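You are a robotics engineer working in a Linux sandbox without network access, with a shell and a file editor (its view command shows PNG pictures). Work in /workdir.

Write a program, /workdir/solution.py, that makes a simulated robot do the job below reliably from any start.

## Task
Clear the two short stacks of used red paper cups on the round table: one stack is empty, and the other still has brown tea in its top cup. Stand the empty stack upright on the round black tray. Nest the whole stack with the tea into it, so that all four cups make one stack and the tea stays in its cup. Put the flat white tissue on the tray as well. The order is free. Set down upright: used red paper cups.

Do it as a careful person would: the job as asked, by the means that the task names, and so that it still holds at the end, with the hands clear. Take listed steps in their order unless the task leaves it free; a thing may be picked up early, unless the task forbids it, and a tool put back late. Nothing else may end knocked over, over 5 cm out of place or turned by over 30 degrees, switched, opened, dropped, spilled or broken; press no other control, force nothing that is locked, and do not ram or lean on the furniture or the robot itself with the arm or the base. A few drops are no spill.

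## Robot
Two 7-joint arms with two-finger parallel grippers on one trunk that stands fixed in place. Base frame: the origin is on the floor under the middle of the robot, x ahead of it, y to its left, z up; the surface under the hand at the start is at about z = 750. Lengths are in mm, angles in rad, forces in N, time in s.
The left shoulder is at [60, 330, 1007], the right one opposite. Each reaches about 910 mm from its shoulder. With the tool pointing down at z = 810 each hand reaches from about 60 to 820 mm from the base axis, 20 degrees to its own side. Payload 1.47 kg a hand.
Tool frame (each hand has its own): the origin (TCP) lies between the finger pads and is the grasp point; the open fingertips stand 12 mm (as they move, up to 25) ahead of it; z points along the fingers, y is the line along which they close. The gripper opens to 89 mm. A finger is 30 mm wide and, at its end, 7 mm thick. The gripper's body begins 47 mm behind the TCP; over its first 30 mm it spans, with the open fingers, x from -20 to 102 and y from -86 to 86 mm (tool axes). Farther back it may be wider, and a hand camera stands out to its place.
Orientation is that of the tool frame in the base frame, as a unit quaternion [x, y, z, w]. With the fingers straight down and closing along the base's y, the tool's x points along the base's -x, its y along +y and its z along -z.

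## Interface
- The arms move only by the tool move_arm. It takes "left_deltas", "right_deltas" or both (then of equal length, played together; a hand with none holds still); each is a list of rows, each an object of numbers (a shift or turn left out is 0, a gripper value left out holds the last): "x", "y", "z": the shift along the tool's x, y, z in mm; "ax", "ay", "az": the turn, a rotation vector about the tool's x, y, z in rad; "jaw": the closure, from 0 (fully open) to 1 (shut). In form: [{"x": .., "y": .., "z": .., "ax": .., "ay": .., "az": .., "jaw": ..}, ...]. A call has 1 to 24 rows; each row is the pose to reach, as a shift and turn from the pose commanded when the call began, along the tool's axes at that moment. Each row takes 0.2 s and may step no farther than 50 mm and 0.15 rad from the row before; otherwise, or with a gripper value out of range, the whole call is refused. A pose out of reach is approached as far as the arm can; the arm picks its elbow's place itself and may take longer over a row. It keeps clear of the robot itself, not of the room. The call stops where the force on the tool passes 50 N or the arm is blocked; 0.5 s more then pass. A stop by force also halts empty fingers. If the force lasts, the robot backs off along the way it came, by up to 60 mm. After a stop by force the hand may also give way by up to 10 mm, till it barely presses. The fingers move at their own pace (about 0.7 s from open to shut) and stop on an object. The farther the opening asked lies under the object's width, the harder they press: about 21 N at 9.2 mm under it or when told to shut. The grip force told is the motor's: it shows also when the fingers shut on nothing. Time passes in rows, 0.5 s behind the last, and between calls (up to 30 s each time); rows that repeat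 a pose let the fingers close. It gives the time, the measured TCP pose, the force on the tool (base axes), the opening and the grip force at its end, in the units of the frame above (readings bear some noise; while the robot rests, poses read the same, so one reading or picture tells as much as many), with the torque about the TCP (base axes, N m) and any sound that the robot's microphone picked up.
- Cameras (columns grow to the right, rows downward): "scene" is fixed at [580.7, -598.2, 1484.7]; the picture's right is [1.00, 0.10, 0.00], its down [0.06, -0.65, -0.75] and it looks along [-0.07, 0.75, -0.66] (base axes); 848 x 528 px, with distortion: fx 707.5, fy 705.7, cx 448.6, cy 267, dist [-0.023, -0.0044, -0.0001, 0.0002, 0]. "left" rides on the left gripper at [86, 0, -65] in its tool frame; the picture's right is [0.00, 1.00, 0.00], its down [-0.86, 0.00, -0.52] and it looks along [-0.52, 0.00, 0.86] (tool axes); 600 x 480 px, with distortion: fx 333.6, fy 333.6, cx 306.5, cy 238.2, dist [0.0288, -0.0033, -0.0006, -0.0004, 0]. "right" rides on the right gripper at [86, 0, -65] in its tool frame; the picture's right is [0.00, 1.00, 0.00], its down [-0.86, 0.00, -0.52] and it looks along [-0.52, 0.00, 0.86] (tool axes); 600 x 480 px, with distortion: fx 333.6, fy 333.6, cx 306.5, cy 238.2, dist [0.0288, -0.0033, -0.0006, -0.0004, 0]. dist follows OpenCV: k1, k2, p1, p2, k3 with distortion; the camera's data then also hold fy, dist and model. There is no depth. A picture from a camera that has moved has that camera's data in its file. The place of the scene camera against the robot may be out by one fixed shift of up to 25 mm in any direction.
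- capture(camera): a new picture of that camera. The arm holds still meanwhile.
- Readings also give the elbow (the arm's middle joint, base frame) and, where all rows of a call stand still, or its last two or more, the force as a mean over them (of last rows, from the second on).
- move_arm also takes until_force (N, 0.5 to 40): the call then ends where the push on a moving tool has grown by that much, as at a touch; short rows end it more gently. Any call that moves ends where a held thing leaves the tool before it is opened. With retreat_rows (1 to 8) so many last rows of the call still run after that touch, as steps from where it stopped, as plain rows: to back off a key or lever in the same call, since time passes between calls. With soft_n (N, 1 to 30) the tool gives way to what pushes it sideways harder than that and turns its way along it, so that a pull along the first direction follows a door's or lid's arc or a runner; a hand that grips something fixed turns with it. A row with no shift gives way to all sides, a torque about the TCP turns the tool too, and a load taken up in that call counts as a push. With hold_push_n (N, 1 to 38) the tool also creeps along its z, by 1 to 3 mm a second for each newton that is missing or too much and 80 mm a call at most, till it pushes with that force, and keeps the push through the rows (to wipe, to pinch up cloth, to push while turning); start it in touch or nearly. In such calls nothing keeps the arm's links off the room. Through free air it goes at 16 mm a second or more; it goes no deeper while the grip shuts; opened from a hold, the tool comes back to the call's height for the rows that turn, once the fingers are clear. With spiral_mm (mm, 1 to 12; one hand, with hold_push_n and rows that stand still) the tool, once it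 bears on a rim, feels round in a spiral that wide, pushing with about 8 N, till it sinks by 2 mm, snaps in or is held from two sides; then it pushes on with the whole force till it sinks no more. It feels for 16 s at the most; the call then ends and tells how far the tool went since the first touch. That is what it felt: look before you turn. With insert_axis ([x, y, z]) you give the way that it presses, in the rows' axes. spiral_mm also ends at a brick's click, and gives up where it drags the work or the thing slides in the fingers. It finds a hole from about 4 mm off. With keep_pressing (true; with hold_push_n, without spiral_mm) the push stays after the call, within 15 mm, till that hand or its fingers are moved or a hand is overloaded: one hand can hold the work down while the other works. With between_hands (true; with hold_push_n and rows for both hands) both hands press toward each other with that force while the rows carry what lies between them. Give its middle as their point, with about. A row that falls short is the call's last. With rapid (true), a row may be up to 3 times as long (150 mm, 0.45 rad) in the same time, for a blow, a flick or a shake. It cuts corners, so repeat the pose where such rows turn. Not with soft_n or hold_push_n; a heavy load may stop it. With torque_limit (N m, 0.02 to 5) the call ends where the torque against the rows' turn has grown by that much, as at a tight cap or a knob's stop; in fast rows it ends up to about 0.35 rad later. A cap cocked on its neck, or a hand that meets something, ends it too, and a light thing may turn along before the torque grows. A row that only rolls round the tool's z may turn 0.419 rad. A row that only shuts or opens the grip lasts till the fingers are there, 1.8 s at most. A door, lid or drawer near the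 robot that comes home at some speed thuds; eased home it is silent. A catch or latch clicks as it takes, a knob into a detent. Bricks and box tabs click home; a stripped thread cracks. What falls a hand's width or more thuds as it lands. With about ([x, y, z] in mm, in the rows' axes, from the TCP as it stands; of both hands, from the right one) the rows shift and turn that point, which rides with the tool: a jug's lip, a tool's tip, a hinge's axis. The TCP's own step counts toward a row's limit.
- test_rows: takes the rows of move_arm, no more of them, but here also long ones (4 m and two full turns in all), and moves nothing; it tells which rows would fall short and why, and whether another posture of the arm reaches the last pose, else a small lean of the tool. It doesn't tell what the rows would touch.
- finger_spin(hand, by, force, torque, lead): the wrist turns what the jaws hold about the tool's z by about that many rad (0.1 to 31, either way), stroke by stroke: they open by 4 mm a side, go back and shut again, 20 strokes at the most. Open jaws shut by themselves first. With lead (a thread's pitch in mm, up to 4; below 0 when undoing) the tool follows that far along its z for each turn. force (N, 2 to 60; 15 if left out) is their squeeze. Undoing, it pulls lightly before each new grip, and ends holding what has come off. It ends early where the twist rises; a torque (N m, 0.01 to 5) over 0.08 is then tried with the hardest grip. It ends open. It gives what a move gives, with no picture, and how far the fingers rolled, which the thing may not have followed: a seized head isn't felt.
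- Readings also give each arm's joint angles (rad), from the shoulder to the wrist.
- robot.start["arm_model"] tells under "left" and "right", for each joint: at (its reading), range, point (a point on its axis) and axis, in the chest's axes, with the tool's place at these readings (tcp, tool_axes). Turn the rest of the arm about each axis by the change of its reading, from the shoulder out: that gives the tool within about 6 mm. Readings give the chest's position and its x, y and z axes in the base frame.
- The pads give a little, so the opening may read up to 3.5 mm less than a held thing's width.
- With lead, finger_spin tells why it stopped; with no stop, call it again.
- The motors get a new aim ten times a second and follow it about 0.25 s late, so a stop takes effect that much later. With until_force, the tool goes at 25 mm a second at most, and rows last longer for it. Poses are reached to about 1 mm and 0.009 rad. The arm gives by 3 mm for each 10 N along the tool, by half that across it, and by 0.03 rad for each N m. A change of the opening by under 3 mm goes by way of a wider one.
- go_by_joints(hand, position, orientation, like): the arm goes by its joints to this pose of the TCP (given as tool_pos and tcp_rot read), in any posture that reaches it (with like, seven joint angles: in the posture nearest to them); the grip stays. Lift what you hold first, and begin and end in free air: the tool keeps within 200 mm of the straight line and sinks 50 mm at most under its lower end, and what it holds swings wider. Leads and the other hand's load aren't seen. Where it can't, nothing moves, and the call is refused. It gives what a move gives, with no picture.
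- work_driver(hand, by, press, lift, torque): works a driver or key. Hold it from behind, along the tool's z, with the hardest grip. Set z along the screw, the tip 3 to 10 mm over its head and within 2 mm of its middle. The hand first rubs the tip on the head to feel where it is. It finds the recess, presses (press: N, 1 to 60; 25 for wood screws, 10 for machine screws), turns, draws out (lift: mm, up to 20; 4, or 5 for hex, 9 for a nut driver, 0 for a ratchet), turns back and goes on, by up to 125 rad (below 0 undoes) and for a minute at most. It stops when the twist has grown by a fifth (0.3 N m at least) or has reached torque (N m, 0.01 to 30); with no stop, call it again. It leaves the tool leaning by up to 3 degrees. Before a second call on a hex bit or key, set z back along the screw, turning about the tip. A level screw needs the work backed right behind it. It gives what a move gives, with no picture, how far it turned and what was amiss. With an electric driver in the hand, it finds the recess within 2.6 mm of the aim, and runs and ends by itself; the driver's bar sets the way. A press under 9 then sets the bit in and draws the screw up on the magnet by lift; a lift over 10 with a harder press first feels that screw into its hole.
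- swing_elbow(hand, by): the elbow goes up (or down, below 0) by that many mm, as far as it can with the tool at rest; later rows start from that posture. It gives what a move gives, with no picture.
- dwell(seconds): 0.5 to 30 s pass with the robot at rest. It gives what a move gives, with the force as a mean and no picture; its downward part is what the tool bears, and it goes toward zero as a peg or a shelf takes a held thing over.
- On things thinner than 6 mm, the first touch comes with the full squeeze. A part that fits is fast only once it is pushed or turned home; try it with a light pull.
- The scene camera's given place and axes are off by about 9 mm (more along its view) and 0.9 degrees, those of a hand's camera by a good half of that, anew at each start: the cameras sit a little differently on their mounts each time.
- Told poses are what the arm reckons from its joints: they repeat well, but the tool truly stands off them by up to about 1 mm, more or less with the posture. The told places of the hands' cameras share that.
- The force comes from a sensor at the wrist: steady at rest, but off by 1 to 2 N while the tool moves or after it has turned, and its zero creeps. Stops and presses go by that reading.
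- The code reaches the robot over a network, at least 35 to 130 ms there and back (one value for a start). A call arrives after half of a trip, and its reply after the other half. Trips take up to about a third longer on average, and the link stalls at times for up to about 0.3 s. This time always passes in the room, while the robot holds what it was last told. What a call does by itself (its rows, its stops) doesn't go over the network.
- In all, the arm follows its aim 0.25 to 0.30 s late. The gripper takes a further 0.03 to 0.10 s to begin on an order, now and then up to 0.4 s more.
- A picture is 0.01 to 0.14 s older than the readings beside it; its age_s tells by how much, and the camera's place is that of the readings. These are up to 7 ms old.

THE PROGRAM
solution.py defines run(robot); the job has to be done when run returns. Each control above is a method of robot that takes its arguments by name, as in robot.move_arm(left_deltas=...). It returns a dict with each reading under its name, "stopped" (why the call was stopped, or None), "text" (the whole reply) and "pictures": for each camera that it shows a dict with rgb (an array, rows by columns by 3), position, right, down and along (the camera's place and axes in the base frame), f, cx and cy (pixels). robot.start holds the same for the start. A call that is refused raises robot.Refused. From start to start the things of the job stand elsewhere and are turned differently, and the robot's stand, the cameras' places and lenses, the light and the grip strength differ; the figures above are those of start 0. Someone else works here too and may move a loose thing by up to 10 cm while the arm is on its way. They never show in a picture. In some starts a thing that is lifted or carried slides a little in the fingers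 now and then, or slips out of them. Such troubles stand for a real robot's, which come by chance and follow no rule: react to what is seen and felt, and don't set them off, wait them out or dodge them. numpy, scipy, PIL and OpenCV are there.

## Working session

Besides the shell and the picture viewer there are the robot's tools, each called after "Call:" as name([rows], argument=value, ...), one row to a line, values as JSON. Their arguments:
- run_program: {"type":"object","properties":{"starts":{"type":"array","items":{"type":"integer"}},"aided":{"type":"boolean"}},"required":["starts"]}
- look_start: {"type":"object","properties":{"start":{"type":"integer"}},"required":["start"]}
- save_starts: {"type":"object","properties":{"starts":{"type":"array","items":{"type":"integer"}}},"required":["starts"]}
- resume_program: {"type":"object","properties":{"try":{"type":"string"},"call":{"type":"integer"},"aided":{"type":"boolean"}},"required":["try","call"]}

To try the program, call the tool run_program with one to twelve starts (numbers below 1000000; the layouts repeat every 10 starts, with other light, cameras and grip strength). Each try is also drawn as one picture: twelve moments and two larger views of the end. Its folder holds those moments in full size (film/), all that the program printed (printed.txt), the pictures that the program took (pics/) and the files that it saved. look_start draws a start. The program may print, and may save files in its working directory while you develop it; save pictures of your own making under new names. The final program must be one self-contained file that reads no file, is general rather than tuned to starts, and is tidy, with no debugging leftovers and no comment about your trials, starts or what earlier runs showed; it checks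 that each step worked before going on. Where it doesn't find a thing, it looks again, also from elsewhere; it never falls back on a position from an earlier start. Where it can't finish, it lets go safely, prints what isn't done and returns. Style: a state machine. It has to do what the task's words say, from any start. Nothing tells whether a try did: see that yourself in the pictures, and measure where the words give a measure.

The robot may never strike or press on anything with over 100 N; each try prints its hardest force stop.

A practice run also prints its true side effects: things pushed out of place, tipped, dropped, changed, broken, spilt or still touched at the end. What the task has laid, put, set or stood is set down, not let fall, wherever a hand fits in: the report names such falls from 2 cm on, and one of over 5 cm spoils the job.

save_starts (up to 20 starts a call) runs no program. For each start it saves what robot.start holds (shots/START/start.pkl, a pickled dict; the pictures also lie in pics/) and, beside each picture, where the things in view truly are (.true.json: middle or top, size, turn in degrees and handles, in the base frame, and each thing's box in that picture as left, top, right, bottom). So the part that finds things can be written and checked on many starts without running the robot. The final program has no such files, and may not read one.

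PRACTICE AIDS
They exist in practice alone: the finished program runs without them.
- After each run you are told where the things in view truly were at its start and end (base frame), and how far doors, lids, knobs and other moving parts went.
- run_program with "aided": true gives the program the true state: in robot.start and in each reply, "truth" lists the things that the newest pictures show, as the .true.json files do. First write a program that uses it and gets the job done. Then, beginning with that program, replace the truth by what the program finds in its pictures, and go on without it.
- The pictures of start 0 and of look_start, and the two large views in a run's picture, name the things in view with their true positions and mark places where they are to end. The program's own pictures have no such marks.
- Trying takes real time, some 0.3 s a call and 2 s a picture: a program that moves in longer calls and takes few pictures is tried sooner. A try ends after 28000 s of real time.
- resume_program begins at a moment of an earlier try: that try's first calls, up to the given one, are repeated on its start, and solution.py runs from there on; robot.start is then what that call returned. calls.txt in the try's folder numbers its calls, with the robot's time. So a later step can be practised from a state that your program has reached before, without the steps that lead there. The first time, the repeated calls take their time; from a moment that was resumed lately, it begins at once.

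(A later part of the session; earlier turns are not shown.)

View /workdir/pics/scenes0.png

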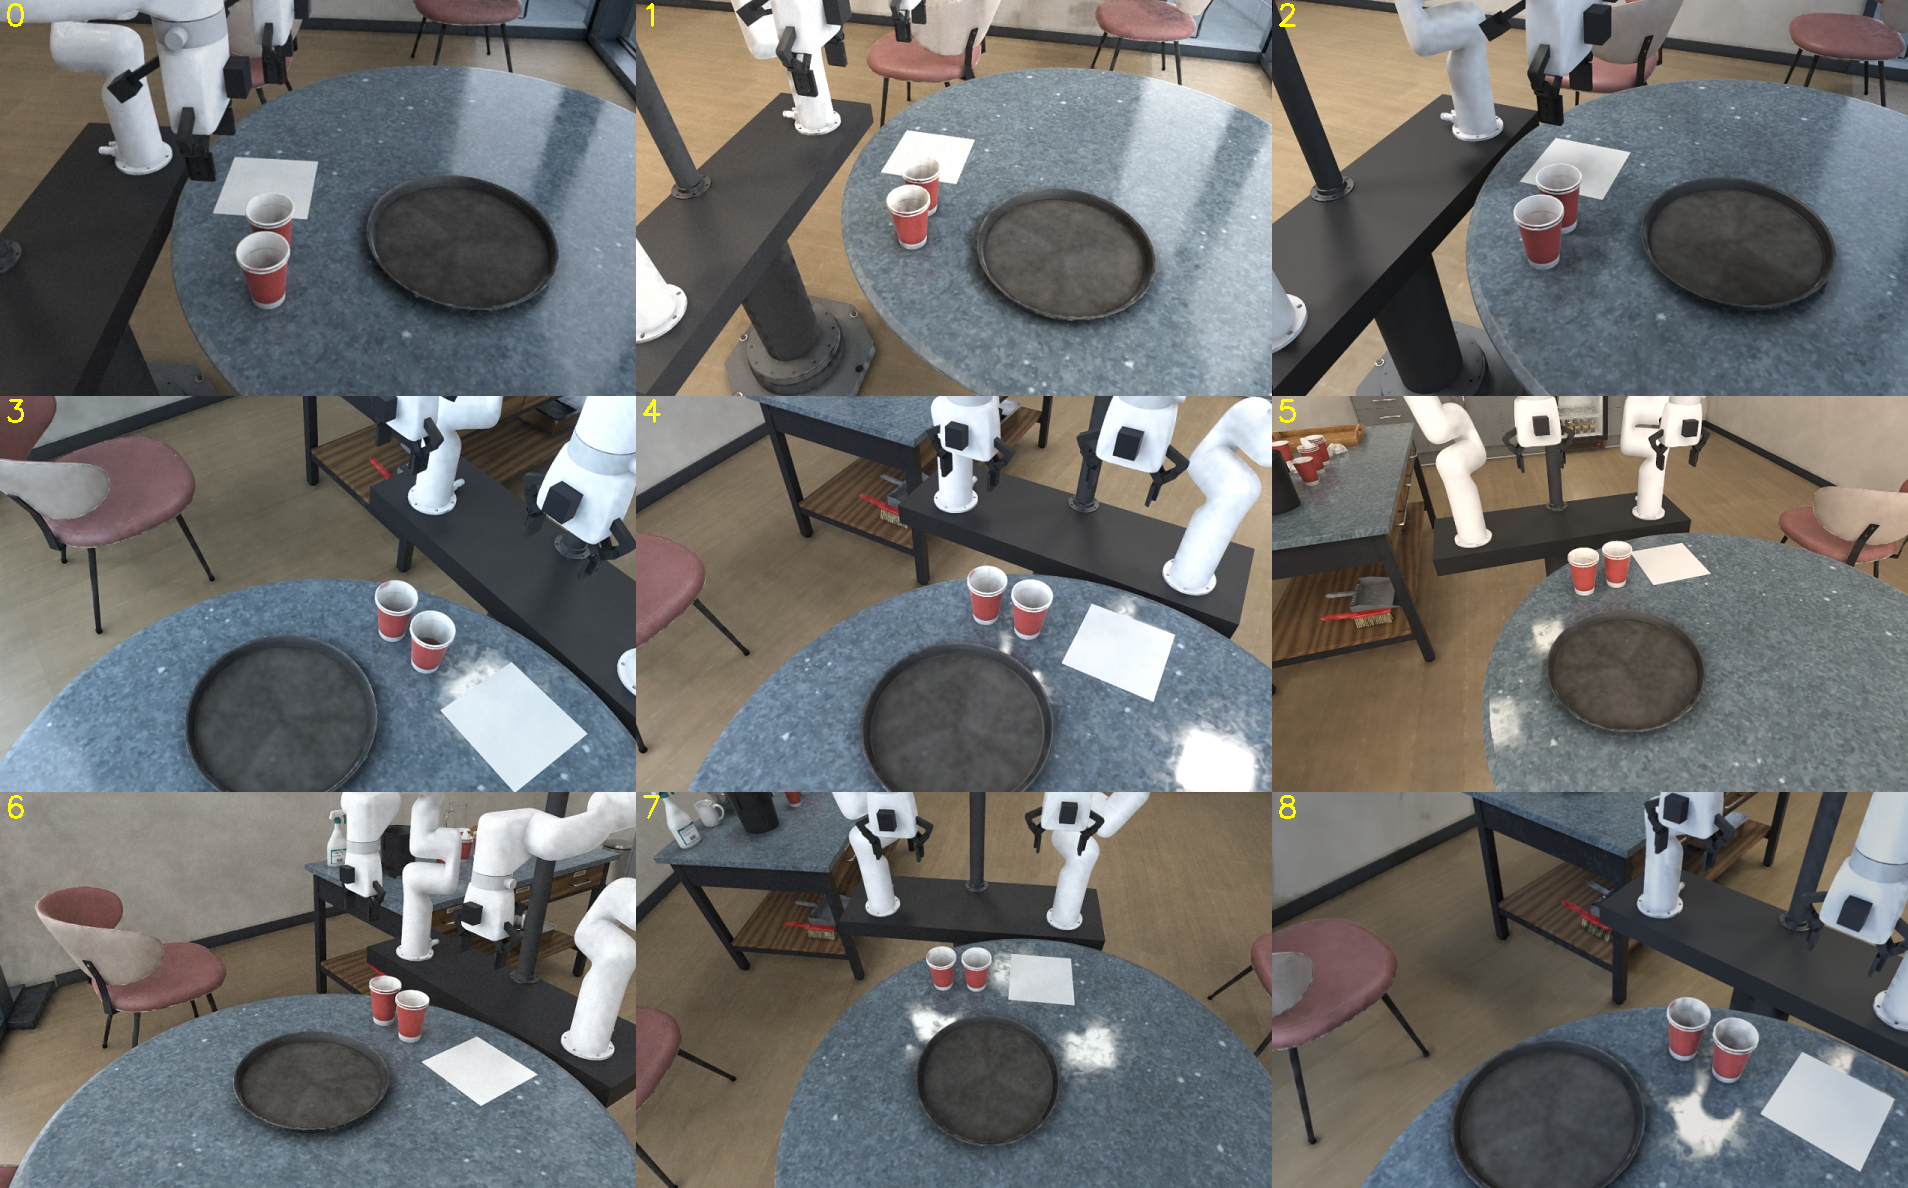

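View /workdir/pics/scenes1.png

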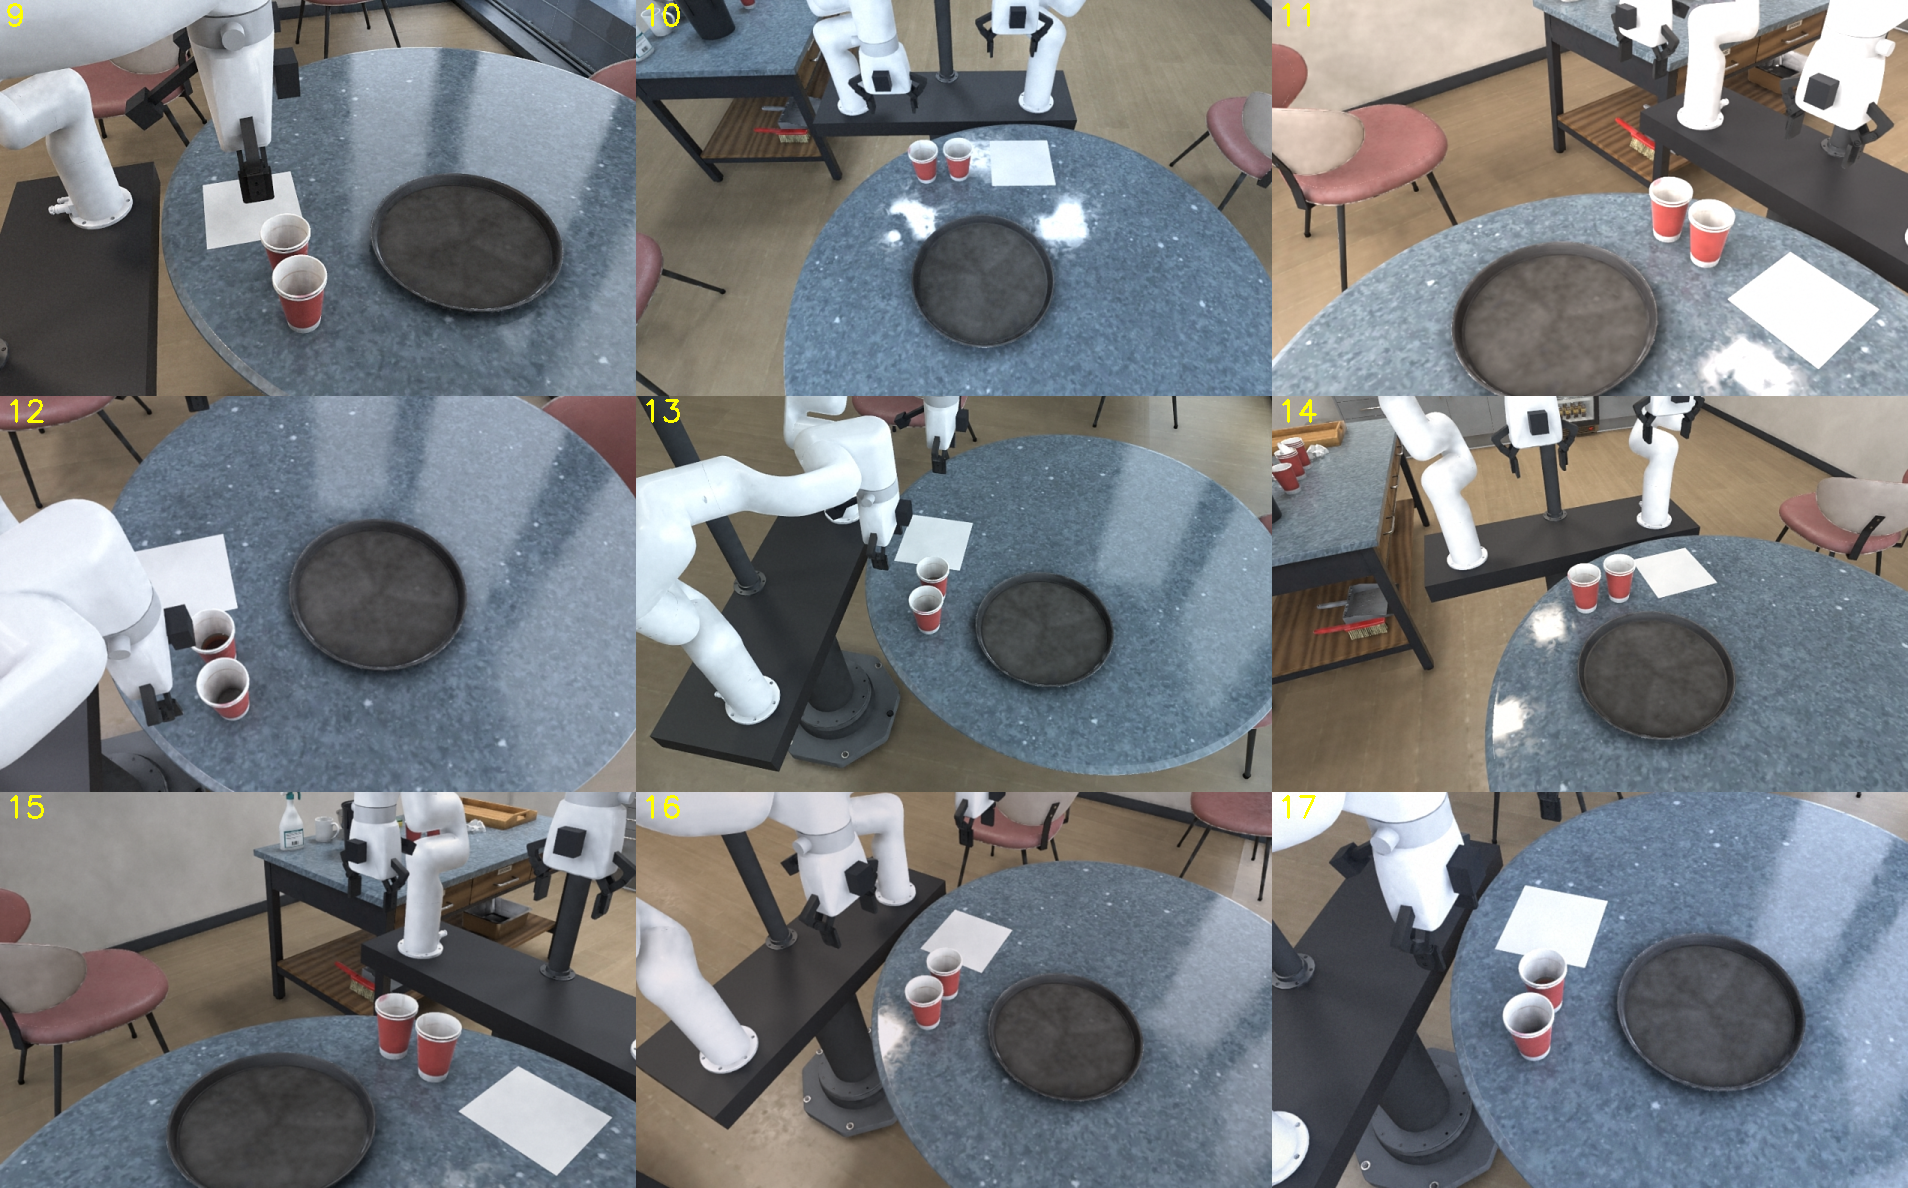

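```bash
cd /workdir; python3 -c "
import json,pickle,numpy as np,cv2
for c in ['right','left']:
  ims=[]
  for s in range(12):
    d=pickle.load(open(f'shots/{s}/start.pkl','rb'))
    im=d['pictures'][c]['rgb'][:,:,::-1]
    im=cv2.resize(im,(475,380),interpolation=cv2.INTER_AREA).copy()
    cv2.putText(im,str(s),(5,25),0,1,(0,255,255),2)
    ims.append(im)
  cv2.imwrite(f'pics/hand_{c}.png',np.vstack([np.hstack(ims[i*4:i*4+4]) for i in range(3)]))
for s in range(20):
    d=pickle.load(open(f'shots/{s}/start.pkl','rb'))
    print(s,d['left_tcp_rot'],d['right_tcp_rot'],d['left_joint angles'],d['right_joint angles'],d['pictures']['right']['f'],d['pictures']['right']['rgb'].shape)
"
```

```text
0 [0.0, 1.0, 0.0, 0.0] [-0.001, 1.0, 0.0, 0.0] [1.634, -0.712, -0.927, 2.084, -0.55, 1.541, -2.279] [0.775, -0.237, -0.099, 1.962, -0.024, 1.417, -2.463] 333.6 (480, 600, 3)
1 [0.0, 1.0, 0.0, 0.0] [0.001, 1.0, 0.001, 0.0] [0.757, -0.466, -0.372, 2.112, -0.164, 1.468, -2.704] [0.862, -0.262, -0.194, 1.803, -0.049, 1.595, -2.468] 333.6 (480, 600, 3)
2 [0.001, 1.0, -0.001, 0.0] [0.001, 1.0, 0.0, 0.0] [0.543, -0.339, -0.161, 2.114, -0.052, 1.363, -2.74] [0.269, 0.101, 0.262, 1.536, -0.026, 1.508, -2.608] 333.6 (480, 600, 3)
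3 [0.0, 1.0, 0.0, -0.001] [0.001, 1.0, 0.0, 0.0] [1.251, -0.588, -0.504, 1.981, -0.274, 1.686, -2.353] [1.004, -0.396, -0.337, 1.958, -0.127, 1.56, -2.447] 333.6 (480, 600, 3)
4 [0.0, 1.0, 0.0, 0.0] [0.0, 1.0, 0.0, 0.0] [0.904, -0.459, -0.281, 2.023, -0.124, 1.562, -2.491] [0.953, -0.347, -0.293, 2.087, -0.099, 1.389, -2.445] 333.6 (480, 600, 3)
5 [0.001, 1.0, 0.0, 0.0] [0.0, 1.0, 0.001, 0.0] [0.525, -0.461, -0.209, 2.204, -0.094, 1.391, -2.789] [0.951, -0.356, -0.29, 2.039, -0.099, 1.443, -2.45] 333.6 (480, 600, 3)
6 [0.0, 1.0, 0.0, 0.0] [0.0, 1.0, 0.0, 0.0] [0.529, -0.438, -0.202, 2.206, -0.087, 1.367, -2.779] [0.73, -0.136, -0.216, 1.95, -0.03, 1.325, -2.618] 333.6 (480, 600, 3)
7 [0.001, 1.0, 0.0, 0.0] [0.001, 1.0, -0.001, 0.0] [1.114, -0.737, -0.415, 2.054, -0.281, 1.773, -2.402] [1.026, -0.387, -0.349, 1.899, -0.131, 1.611, -2.445] 333.6 (480, 600, 3)
8 [-0.001, 1.0, 0.001, 0.001] [0.001, 1.0, 0.0, 0.001] [1.478, -0.651, -0.824, 2.051, -0.463, 1.569, -2.37] [0.831, -0.258, -0.164, 1.841, -0.042, 1.555, -2.468] 333.6 (480, 600, 3)
9 [0.001, 1.0, 0.0, 0.0] [0.0, 1.0, 0.001, 0.001] [0.827, -0.482, -0.438, 2.215, -0.202, 1.374, -2.669] [0.939, -0.293, -0.264, 1.826, -0.075, 1.599, -2.457] 333.6 (480, 600, 3)
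10 [0.0, 1.0, 0.0, 0.0] [0.0, 1.0, 0.001, 0.001] [1.126, -0.6, -0.442, 2.077, -0.244, 1.618, -2.4] [0.464, -0.07, 0.077, 1.89, 0.005, 1.319, -2.602] 333.6 (480, 600, 3)
11 [0.0, 1.0, 0.0, 0.0] [-0.001, 1.0, 0.0, 0.001] [1.26, -0.454, -0.716, 2.056, -0.293, 1.443, -2.506] [1.14, -0.419, -0.635, 2.093, -0.248, 1.396, -2.553] 333.6 (480, 600, 3)
12 [0.0, 1.0, 0.0, 0.0] [0.0, 1.0, 0.0, 0.0] [1.583, -0.749, -1.061, 1.758, -0.651, 1.763, -2.621] [0.955, -0.34, -0.29, 2.068, -0.098, 1.401, -2.445] 333.6 (480, 600, 3)
13 [0.002, 1.0, 0.001, 0.0] [0.0, 1.0, 0.0, 0.0] [1.66, -0.621, -0.904, 1.909, -0.478, 1.642, -2.323] [0.97, -0.323, -0.295, 1.936, -0.093, 1.517, -2.445] 333.6 (480, 600, 3)
14 [0.0, 1.0, 0.0, 0.0] [0.0, 1.0, 0.0, 0.001] [1.26, -0.639, -0.501, 1.986, -0.295, 1.726, -2.342] [0.949, -0.316, -0.279, 1.871, -0.086, 1.574, -2.457] 333.6 (480, 600, 3)
15 [0.001, 1.0, -0.001, -0.001] [0.0, 1.0, 0.0, 0.0] [1.255, -0.634, -0.52, 2.082, -0.297, 1.625, -2.337] [1.436, -0.377, -0.857, 2.058, -0.29, 1.347, -2.461] 333.6 (480, 600, 3)
16 [0.0, 1.0, 0.0, -0.001] [0.0, 1.0, -0.002, 0.0] [0.784, -0.49, -0.394, 2.108, -0.182, 1.494, -2.697] [1.012, -0.431, -0.351, 2.028, -0.147, 1.525, -2.442] 333.6 (480, 600, 3)
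17 [0.001, 1.0, 0.0, 0.0] [-0.001, 1.0, 0.001, 0.001] [1.571, -0.744, -0.846, 2.035, -0.532, 1.642, -2.307] [0.995, -0.325, -0.312, 1.869, -0.098, 1.581, -2.447] 333.6 (480, 600, 3)
18 [0.002, 1.0, -0.002, -0.002] [0.002, 1.0, 0.0, 0.001] [1.089, -0.457, -0.408, 2.005, -0.171, 1.56, -2.424] [0.379, -0.059, 0.07, 1.859, 0.003, 1.34, -2.69] 333.6 (480, 600, 3)
19 [0.0, 1.0, 0.001, 0.001] [0.001, 1.0, 0.0, 0.0] [0.557, -0.513, -0.25, 2.105, -0.124, 1.538, -2.798] [0.756, -0.227, -0.082, 1.883, -0.017, 1.484, -2.463] 333.6 (480, 600, 3)
```

View /workdir/pics/hand_right.png

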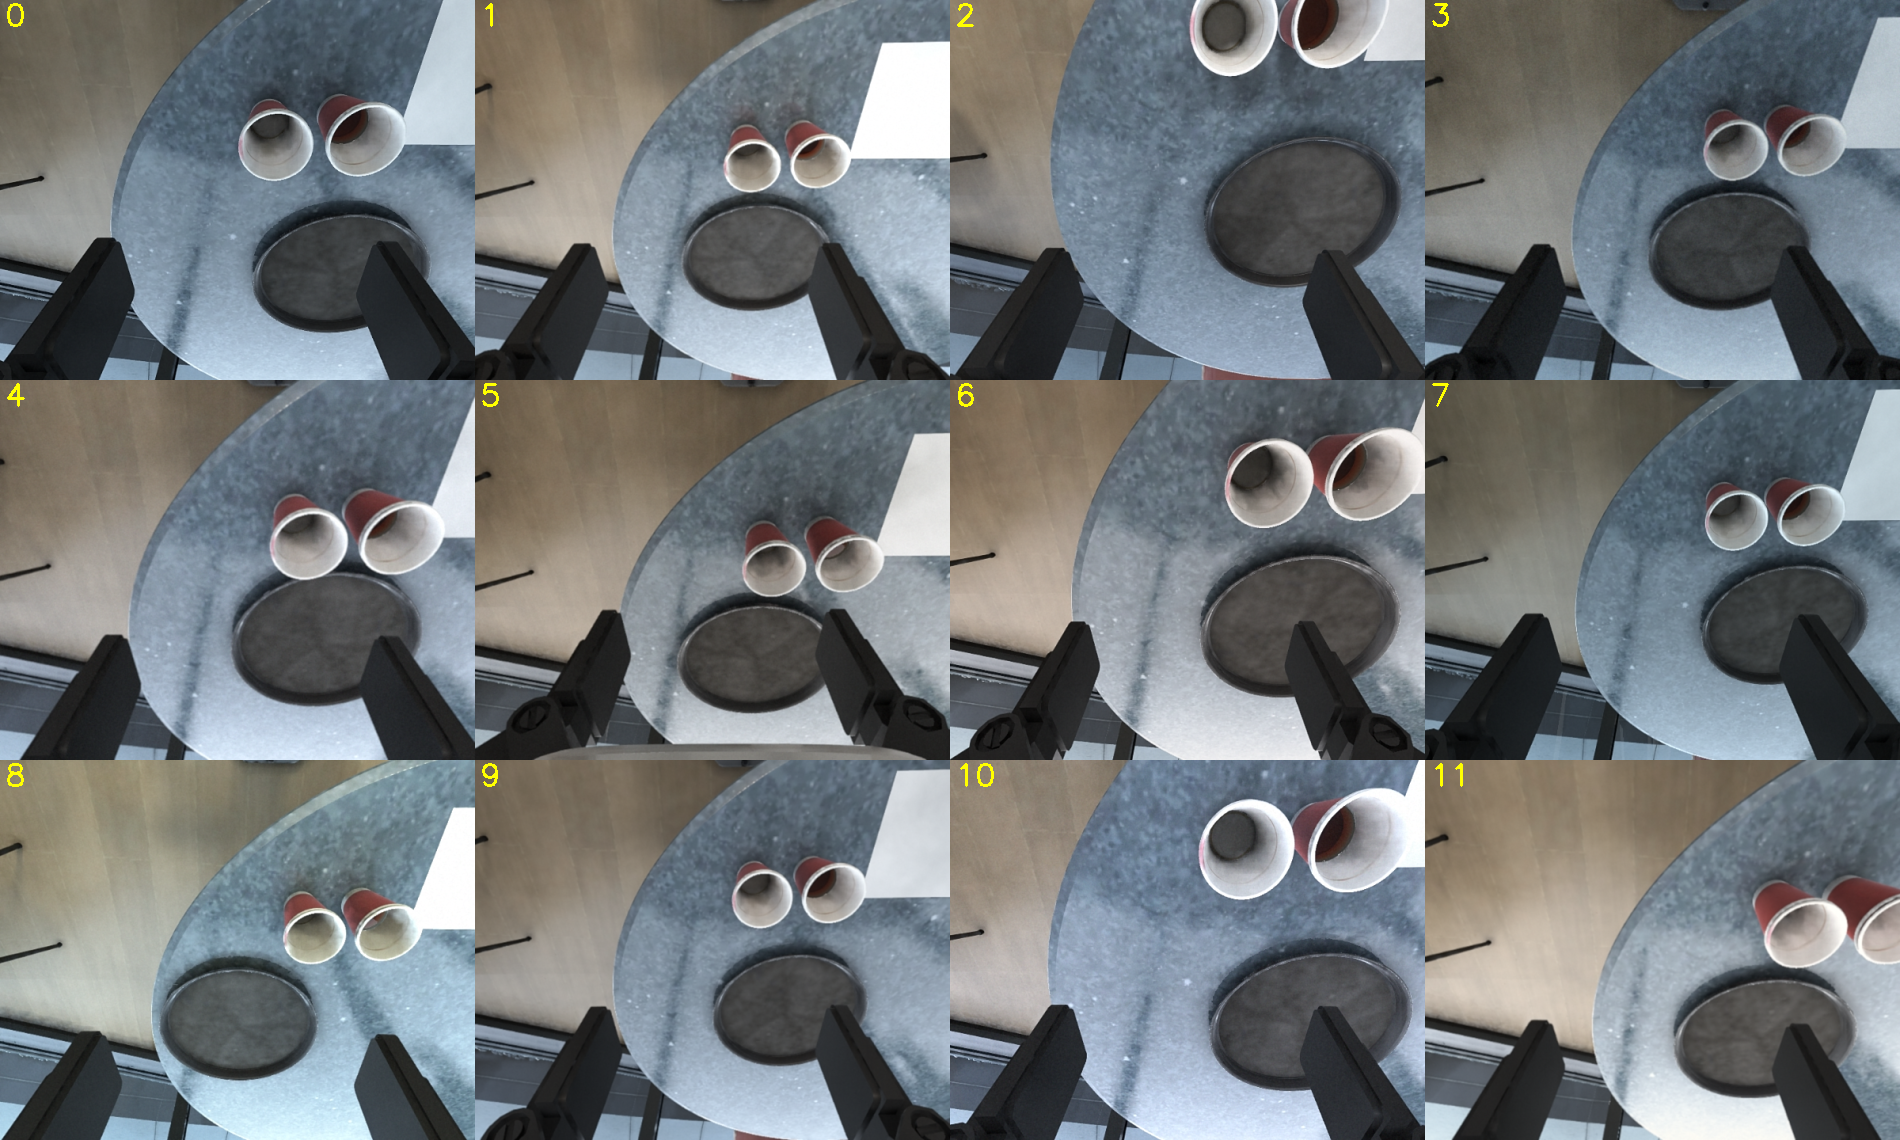

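```bash
cd /workdir; cat > /tmp/a.py <<'E'
import json,pickle,numpy as np,cv2
from scipy.spatial.transform import Rotation as Rot
np.set_printoptions(precision=3,suppress=True,linewidth=200)
for s in range(20):
    d=pickle.load(open(f'shots/{s}/start.pkl','rb'))
    for h in ['left','right']:
        p=d['pictures'][h];R=Rot.from_quat(d[h+'_tcp_rot']).as_matrix();t=np.array(d[h+'_tool_pos'])
        print(s,h,R.T@(p['position']-t),R.T@p['along'],p['f'],p['fy'],p['cx'],p['cy'],p['dist'],d[h+'_grip_width'])
    p=d['pictures']['scene'];print('    ',p['f'],p['rgb'].shape)
def crop(s,c,box,k):
    d=pickle.load(open(f'shots/{s}/start.pkl','rb'))
    im=d['pictures'][c]['rgb'][:,:,::-1][box[1]:box[3],box[0]:box[2]]
    return cv2.resize(im,None,fx=k,fy=k,interpolation=cv2.INTER_CUBIC)
a=crop(0,'scene',(290,240,410,420),5);b=crop(10,'right',(300,10,600,190),5)
cv2.imwrite('pics/z.png',np.hstack([a,b]))
E
python3 /tmp/a.py
```

```text
0 left [ 86.4  -0.6 -65.7] [-0.518 -0.001  0.855] 333.6 333.6 306.5 238.2 [ 0.029 -0.003 -0.001 -0.     0.   ] 88.9
0 right [ 85.6    -0.129 -64.9  ] [-0.517 -0.001  0.856] 333.6 333.6 306.5 238.2 [ 0.029 -0.003 -0.001 -0.     0.   ] 88.9
     707.5 (528, 848, 3)
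1 left [ 86.3   0.6 -65.4] [-0.517 -0.002  0.856] 333.6 333.6 306.5 238.2 [ 0.029 -0.003 -0.001 -0.     0.   ] 88.7
1 right [ 86.801   0.557 -65.199] [-0.517 -0.001  0.856] 333.6 333.6 306.5 238.2 [ 0.029 -0.003 -0.001 -0.     0.   ] 88.7
     639.2 (528, 848, 3)
2 left [ 86.801   0.296 -65.301] [-0.518 -0.001  0.855] 333.6 333.6 306.5 238.2 [ 0.029 -0.003 -0.001 -0.     0.   ] 88.7
2 right [ 86.6     0.027 -64.9  ] [-0.519 -0.001  0.855] 333.6 333.6 306.5 238.2 [ 0.029 -0.003 -0.001 -0.     0.   ] 88.7
     695.3 (528, 848, 3)
3 left [ 86.031  -0.6   -65.328] [-0.519  0.002  0.855] 333.6 333.6 306.5 238.2 [ 0.029 -0.003 -0.001 -0.     0.   ] 88.8
3 right [ 85.8    -0.072 -64.5  ] [-0.518  0.002  0.856] 333.6 333.6 306.5 238.2 [ 0.029 -0.003 -0.001 -0.     0.   ] 88.8
     719.5 (528, 848, 3)
4 left [ 86.4   0.6 -65.3] [-0.516 -0.     0.857] 333.6 333.6 306.5 238.2 [ 0.029 -0.003 -0.001 -0.     0.   ] 88.8
4 right [ 86.8   0.4 -65. ] [-0.516 -0.     0.857] 333.6 333.6 306.5 238.2 [ 0.029 -0.003 -0.001 -0.     0.   ] 88.8
     641.9 (528, 848, 3)
5 left [ 86.301   0.427 -64.5  ] [-0.516 -0.     0.856] 333.6 333.6 306.5 238.2 [ 0.029 -0.003 -0.001 -0.     0.   ] 88.8
5 right [ 86.      0.028 -63.9  ] [-0.516 -0.002  0.856] 333.6 333.6 306.5 238.2 [ 0.029 -0.003 -0.001 -0.     0.   ] 88.8
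     505.9 (528, 848, 3)
6 left [ 86.6  -0.6 -65.8] [-0.518  0.     0.855] 333.6 333.6 306.5 238.2 [ 0.029 -0.003 -0.001 -0.     0.   ] 88.9
6 right [ 86.5  -0.9 -65.4] [-0.518 -0.001  0.855] 333.6 333.6 306.5 238.2 [ 0.029 -0.003 -0.001 -0.     0.   ] 88.9
     719.5 (528, 848, 3)
7 left [ 86.701   0.627 -65.5  ] [-0.518 -0.001  0.855] 333.6 333.6 306.5 238.2 [ 0.029 -0.003 -0.001 -0.     0.   ] 89.0
7 right [ 86.9     0.096 -65.   ] [-0.518 -0.001  0.856] 333.6 333.6 306.5 238.2 [ 0.029 -0.003 -0.001 -0.     0.   ] 89.0
     506.2 (528, 848, 3)
8 left [ 86.869  -0.295 -65.875] [-0.518 -0.002  0.855] 333.6 333.6 306.5 238.2 [ 0.029 -0.003 -0.001 -0.     0.   ] 88.8
8 right [ 86.668  -0.673 -65.273] [-0.517 -0.     0.856] 333.6 333.6 306.5 238.2 [ 0.029 -0.003 -0.001 -0.     0.   ] 88.8
     719.5 (528, 848, 3)
9 left [ 86.101   0.428 -65.6  ] [-0.517 -0.002  0.856] 333.6 333.6 306.5 238.2 [ 0.029 -0.003 -0.001 -0.     0.   ] 88.9
9 right [ 86.27    0.73  -65.171] [-0.517 -0.003  0.856] 333.6 333.6 306.5 238.2 [ 0.029 -0.003 -0.001 -0.     0.   ] 88.9
     719.5 (528, 848, 3)
10 left [ 85.8  -0.2 -65.2] [-0.517 -0.001  0.856] 333.6 333.6 306.5 238.2 [ 0.029 -0.003 -0.001 -0.     0.   ] 88.9
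10 right [ 85.67    0.23  -64.971] [-0.517 -0.002  0.856] 333.6 333.6 306.5 238.2 [ 0.029 -0.003 -0.001 -0.     0.   ] 88.9
     482.9 (528, 848, 3)
11 left [ 86.6  -0.3 -65.4] [-0.517  0.     0.856] 333.6 333.6 306.5 238.2 [ 0.029 -0.003 -0.001 -0.     0.   ] 88.8
11 right [ 86.472  -0.527 -64.573] [-0.517  0.     0.856] 333.6 333.6 306.5 238.2 [ 0.029 -0.003 -0.001 -0.     0.   ] 88.8
     719.5 (528, 848, 3)
12 left [ 86.6  -0.1 -65.6] [-0.517  0.     0.856] 333.6 333.6 306.5 238.2 [ 0.029 -0.003 -0.001 -0.     0.   ] 88.7
12 right [ 86.7  -0.3 -64.9] [-0.517 -0.     0.856] 333.6 333.6 306.5 238.2 [ 0.029 -0.003 -0.001 -0.     0.   ] 88.7
     719.5 (528, 848, 3)
13 left [ 86.602   0.385 -65.699] [-0.518 -0.001  0.855] 333.6 333.6 306.5 238.2 [ 0.029 -0.003 -0.001 -0.     0.   ] 88.8
13 right [ 87.1   0.6 -64.9] [-0.517 -0.002  0.856] 333.6 333.6 306.5 238.2 [ 0.029 -0.003 -0.001 -0.     0.   ] 88.8
     719.5 (528, 848, 3)
14 left [ 86.4   0.7 -65.7] [-0.517 -0.001  0.856] 333.6 333.6 306.5 238.2 [ 0.029 -0.003 -0.001 -0.     0.   ] 88.7
14 right [ 86.77    0.3   -64.974] [-0.517 -0.     0.856] 333.6 333.6 306.5 238.2 [ 0.029 -0.003 -0.001 -0.     0.   ] 88.7
     500.5 (528, 848, 3)
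15 left [ 85.93   -0.603 -65.327] [-0.517  0.001  0.856] 333.6 333.6 306.5 238.2 [ 0.029 -0.003 -0.001 -0.     0.   ] 88.8
15 right [ 85.9  -0.3 -64.7] [-0.516  0.     0.856] 333.6 333.6 306.5 238.2 [ 0.029 -0.003 -0.001 -0.     0.   ] 88.8
     719.5 (528, 848, 3)
16 left [ 85.831   0.1   -65.428] [-0.517  0.001  0.856] 333.6 333.6 306.5 238.2 [ 0.029 -0.003 -0.001 -0.     0.   ] 88.9
16 right [ 85.8     0.64  -65.103] [-0.516  0.002  0.857] 333.6 333.6 306.5 238.2 [ 0.029 -0.003 -0.001 -0.     0.   ] 88.9
     568.6 (528, 848, 3)
17 left [ 85.899  -0.372 -65.4  ] [-0.518  0.001  0.856] 333.6 333.6 306.5 238.2 [ 0.029 -0.003 -0.001 -0.     0.   ] 88.9
17 right [ 85.47    0.101 -65.271] [-0.517 -0.     0.856] 333.6 333.6 306.5 238.2 [ 0.029 -0.003 -0.001 -0.     0.   ] 88.9
     719.5 (528, 848, 3)
18 left [ 85.862  -0.506 -65.556] [-0.518  0.     0.856] 333.6 333.6 306.5 238.2 [ 0.029 -0.003 -0.001 -0.     0.   ] 88.7
18 right [ 85.67   -0.143 -64.971] [-0.517 -0.     0.856] 333.6 333.6 306.5 238.2 [ 0.029 -0.003 -0.001 -0.     0.   ] 88.7
     691.1 (528, 848, 3)
19 left [ 86.269   0.731 -65.471] [-0.517 -0.001  0.856] 333.6 333.6 306.5 238.2 [ 0.029 -0.003 -0.001 -0.     0.   ] 88.8
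19 right [ 86.801   0.626 -65.1  ] [-0.517  0.     0.856] 333.6 333.6 306.5 238.2 [ 0.029 -0.003 -0.001 -0.     0.   ] 88.8
     710.2 (528, 848, 3)
```

View /workdir/pics/z.png

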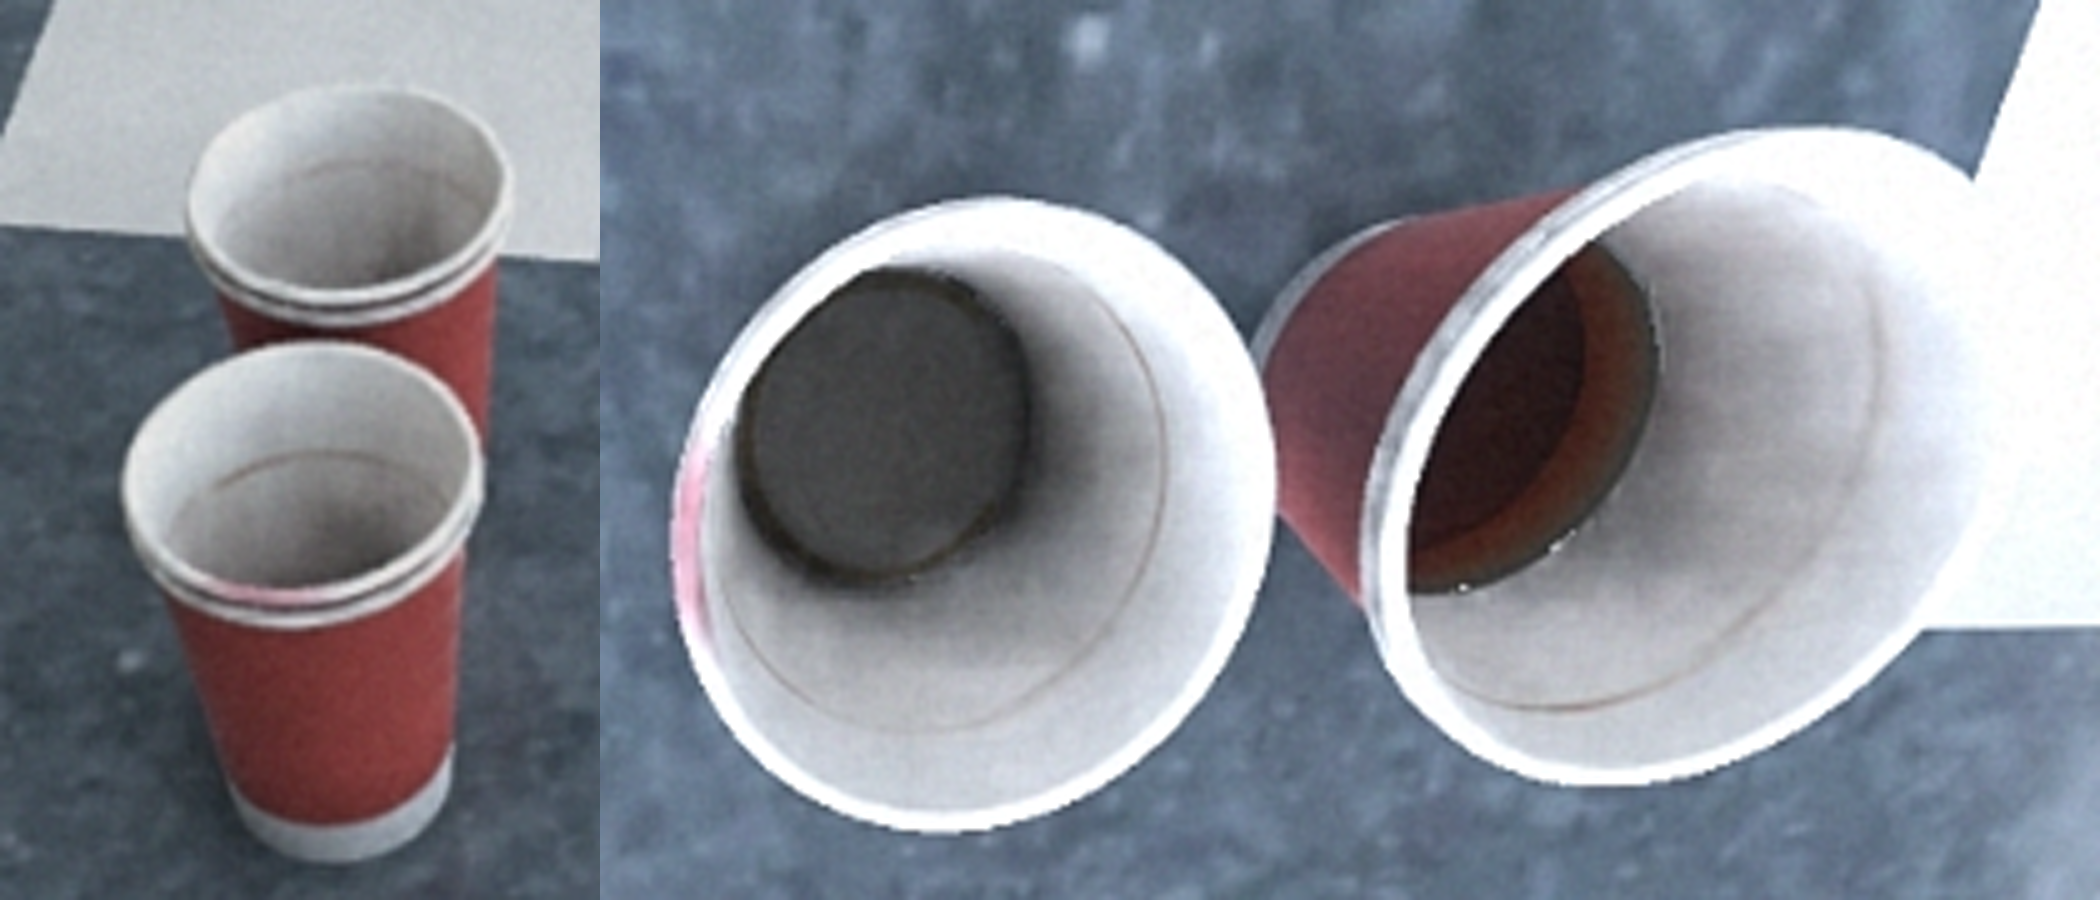

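```bash
mkdir -p /workdir/dev; cd /workdir; cat > dev/kin.py <<'E'
import pickle,numpy as np
from scipy.spatial.transform import Rotation as Rot
from scipy.optimize import least_squares
np.set_printoptions(precision=2,suppress=True,linewidth=200)
d=pickle.load(open('/workdir/shots/0/start.pkl','rb'))
def fk(h,q):
    m=d['arm_model'][h];R=np.eye(3);t=np.zeros(3);pts=[]
    for a,p,q0,qq in zip(m['axis'],m['point'],m['at'],q):
        a=np.array(a);a=a/np.linalg.norm(a);p=np.array(p)
        pts.append(R@p+t+[0,0,1007])
        r=Rot.from_rotvec(a*(qq-q0)).as_matrix()
        t=R@(p-r@p)+t;R=R@r
    return R@np.array(m['tcp'])+t+[0,0,1007],R@np.array(m['tool_axes']).T,pts
def ori(phi,th):
    z=np.array([np.sin(th)*np.cos(phi),np.sin(th)*np.sin(phi),-np.cos(th)])
    x=np.array([np.cos(th)*np.cos(phi),np.cos(th)*np.sin(phi),np.sin(th)])
    return np.c_[x,np.cross(z,x),z]
def ik(h,p,R,q0):
    rg=np.array(d['arm_model'][h]['range'])
    def f(q):
        a,B,_=fk(h,q);return np.r_[a-p,200*Rot.from_matrix(B@R.T).as_rotvec(),0.3*(q-q0)]
    r=least_squares(f,q0,bounds=(rg[:,0],rg[:,1]))
    return r.x,np.linalg.norm(r.fun[:6])
if __name__=='__main__':
  for th in [0,15,25,35,45]:
    for z in [760,870,1000]:
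        q=np.array([0.5,0,0,1.5,0,1.5,0.5]);best=0
        for r in range(550,950,10):
            phi=0.5
            q,e=ik('right',np.array([60+r*np.cos(phi),-330+r*np.sin(phi),z]),ori(phi,np.radians(th)),q)
            if e>1:break
            best=r;qb=q
        print(th,z,best,qb)
E
python3 dev/kin.py
```

```text
0 760 720 [ 0.47  1.26  0.08  0.64 -0.09  1.24  0.02]
0 870 710 [ 0.48  1.08  0.06  0.66 -0.05  1.4   0.02]
0 1000 680 [ 0.5   1.02  0.01  0.4  -0.01  1.72  0.  ]
15 760 780 [ 0.46  1.3   0.12  0.66 -0.14  0.93  0.04]
15 870 780 [ 0.49  1.21  0.05  0.51 -0.05  1.16  0.01]
15 1000 750 [ 0.5   1.01  0.01  0.48 -0.01  1.38  0.  ]
25 760 820 [ 0.49  1.48  0.03  0.4  -0.03  0.82  0.01]
25 870 820 [ 0.5   1.31  0.02  0.4  -0.02  0.99  0.  ]
25 1000 790 [ 0.5   0.97 -0.01  0.65  0.01  1.09 -0.  ]
35 760 840 [ 0.46  1.38  0.1   0.68 -0.14  0.47  0.06]
35 870 850 [ 0.46  1.27  0.14  0.56 -0.17  0.7   0.05]
35 1000 830 [ 0.51  1.03 -0.03  0.64  0.03  0.87 -0.01]
45 760 860 [ 0.47  1.46  0.06  0.64 -0.12  0.26  0.06]
45 870 870 [ 0.47  1.26  0.07  0.69 -0.11  0.41  0.05]
45 1000 860 [ 0.53  1.06 -0.07  0.69  0.08  0.61 -0.03]
```

```bash
cd /workdir; cat > dev/lib0.py <<'E'
import numpy as np, cv2, pickle
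from scipy.spatial.transform import Rotation as Rot
np.set_printoptions(precision=1,suppress=True,linewidth=200)
D=np.radians
def ori(phi,th):
    z=np.array([np.sin(th)*np.cos(phi),np.sin(th)*np.sin(phi),-np.cos(th)])
    x=np.array([np.cos(th)*np.cos(phi),np.cos(th)*np.sin(phi),np.sin(th)])
    return np.c_[x,np.cross(z,x),z]
class Rig:
    def __init__(s,robot):
        s.r=robot; s.last=dict(robot.start); s.log=[]; s.truth=robot.start.get('truth')
    def take(s,rep,tag=''):
        s.last.update(rep)
        if rep.get('truth'): s.truth=rep['truth']
        s.log.append((tag,{k:v for k,v in rep.items()}))
        return rep
    def pose(s,h):
        return np.array(s.last[h+'_tool_pos']),Rot.from_quat(s.last[h+'_tcp_rot']).as_matrix()
    def angles(s,h):
        p,R=s.pose(h); phi=np.arctan2(R[0,1],-R[1,1])
        if h=='right' and phi<-D(120): phi+=2*np.pi
        if h=='left' and phi>D(120): phi-=2*np.pi
        return phi,np.arctan2(R[2,0],-R[2,2])
    def show(s,h,tag=''):
        l=s.last
        print(tag,h,'t',l['time'],l[h+'_tool_pos'],np.degrees(s.angles(h)),'F',l[h+'_ft_force'],'T',l[h+'_torque'],'w',l[h+'_grip_width'],l[h+'_gripper_force'],'stop',l['stopped'])
    def go(s,h,pos=None,phi=None,th=None,jaw=None,step=30,turn=0.12,hold=0,tag='',**kw):
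        p0,_=s.pose(h);a0,t0=s.angles(h)
        pos=p0 if pos is None else np.array(pos,float);phi=a0 if phi is None else phi;th=t0 if th is None else th
        n=int(max(1,np.ceil(np.linalg.norm(pos-p0)/step),np.ceil(np.hypot(phi-a0,th-t0)/turn)))
        way=[(p0+(pos-p0)*k/n,ori(a0+(phi-a0)*k/n,t0+(th-t0)*k/n)) for k in range(1,n+1)]
        way+=[way[-1]]*hold
        for i in range(0,len(way),24):
            p,R=s.pose(h);rows=[]
            for q,Q in way[i:i+24]:
                d=R.T@(q-p);w=Rot.from_matrix(R.T@Q).as_rotvec()
                row=dict(zip(['x','y','z','ax','ay','az'],map(float,np.r_[d,w])))
                if jaw is not None: row['jaw']=jaw
                rows.append(row)
            rep=s.take(s.r.move_arm(**{h+'_deltas':rows},**kw),tag)
            if rep['stopped']: break
        s.show(h,tag)
        return rep
    def grip(s,h,width,tag='grip',n=1,**kw):
        rep=s.take(s.r.move_arm(**{h+'_deltas':[{'jaw':float(np.clip(1-width/89,0,1))}]*n},**kw),tag);s.show(h,tag);return rep
    def cap(s,c,tag=''):
        return s.take(s.r.capture(camera=c),tag)
    def thing(s,name):
        t=s.truth
        if isinstance(t,dict): t=t['things']
        return [o for o in t if o['name']==name]
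    def tell(s):
        t=s.truth
        if isinstance(t,dict): t=t['things']
        for o in t: print('     ',{k:v for k,v in o.items() if k in('name','centre','tilt','top_z','lies_open','corners')})
E
cat > dev/e1.py <<'E'
def run(robot):
    g=Rig(robot)
    e=np.array(g.thing('lipstick-stained paper cup')[0]['centre']);t=np.array(g.thing('paper cup of cold tea')[0]['centre']);tr=np.array(g.thing('round tray')[0]['centre'])
    h='right';th=D(25)
    rep=g.go(h,[e[0],e[1],1000],D(90),th,tag='above')
    print(rep.keys(),rep['text'],rep['pictures'].keys())
    g.go('left',[330,300,1000],D(-100),D(50),tag='watch')
    g.cap('right')
    g.go(h,[e[0],e[1],900],D(90),th);g.go(h,[e[0],e[1],900],D(90),th);g.cap('right')
    g.go(h,[e[0],e[1],850],D(90),th,step=10,until_force=3);g.cap('right');g.cap('left');g.cap('scene');g.tell()
    g.grip(h,78);g.cap('right')
    g.go(h,[e[0],e[1],900],D(90),th,step=10);g.cap('right');g.cap('left');g.cap('scene');g.tell()
    u=tr[:2]-[60,-330];phi=np.arctan2(u[1],u[0]);goal=tr[:2]-105*u/np.linalg.norm(u)
    g.go(h,[e[0]+100,e[1]-20,900],D(70),th)
    g.go(h,[*goal,900],phi,th);g.go(h,[*goal,900],phi,th);g.cap('right');g.cap('scene');g.tell()
    g.go(h,[*goal,845],phi,th,step=4,until_force=2);g.cap('scene');g.tell()
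    g.grip(h,89)
    g.go(h,[*goal,1000],phi,th,step=15);g.cap('right');g.cap('scene');g.tell()
    g.go(h,[t[0],t[1],1000],D(45),th);g.cap('right')
    g.go(h,[t[0],t[1],900],D(45),th);g.go(h,[t[0],t[1],900],D(45),th)
    g.go(h,[t[0],t[1],850],D(45),th,step=10,until_force=3);g.cap('left');g.tell()
    g.grip(h,78);g.cap('right')
    g.go(h,[t[0],t[1],995],D(45),th,step=15);g.cap('right');g.cap('left');g.cap('scene');g.tell()
    g.go(h,[*goal,995],phi,th);g.go(h,[*goal,995],phi,th);g.cap('right');g.cap('scene');g.tell()
    g.go(h,[*goal,900],phi,th,step=10,until_force=3);g.cap('scene');g.tell()
    g.go(h,[*goal,865],phi,th,step=3,until_force=2);g.cap('scene');g.cap('right');g.tell()
    g.grip(h,89);g.cap('scene');g.tell()
    g.go(h,[*goal,1000],phi,th,step=15);g.cap('right');g.cap('scene');g.tell()
E
cat dev/lib0.py dev/e1.py > solution.py
```

```text
(no output)
```

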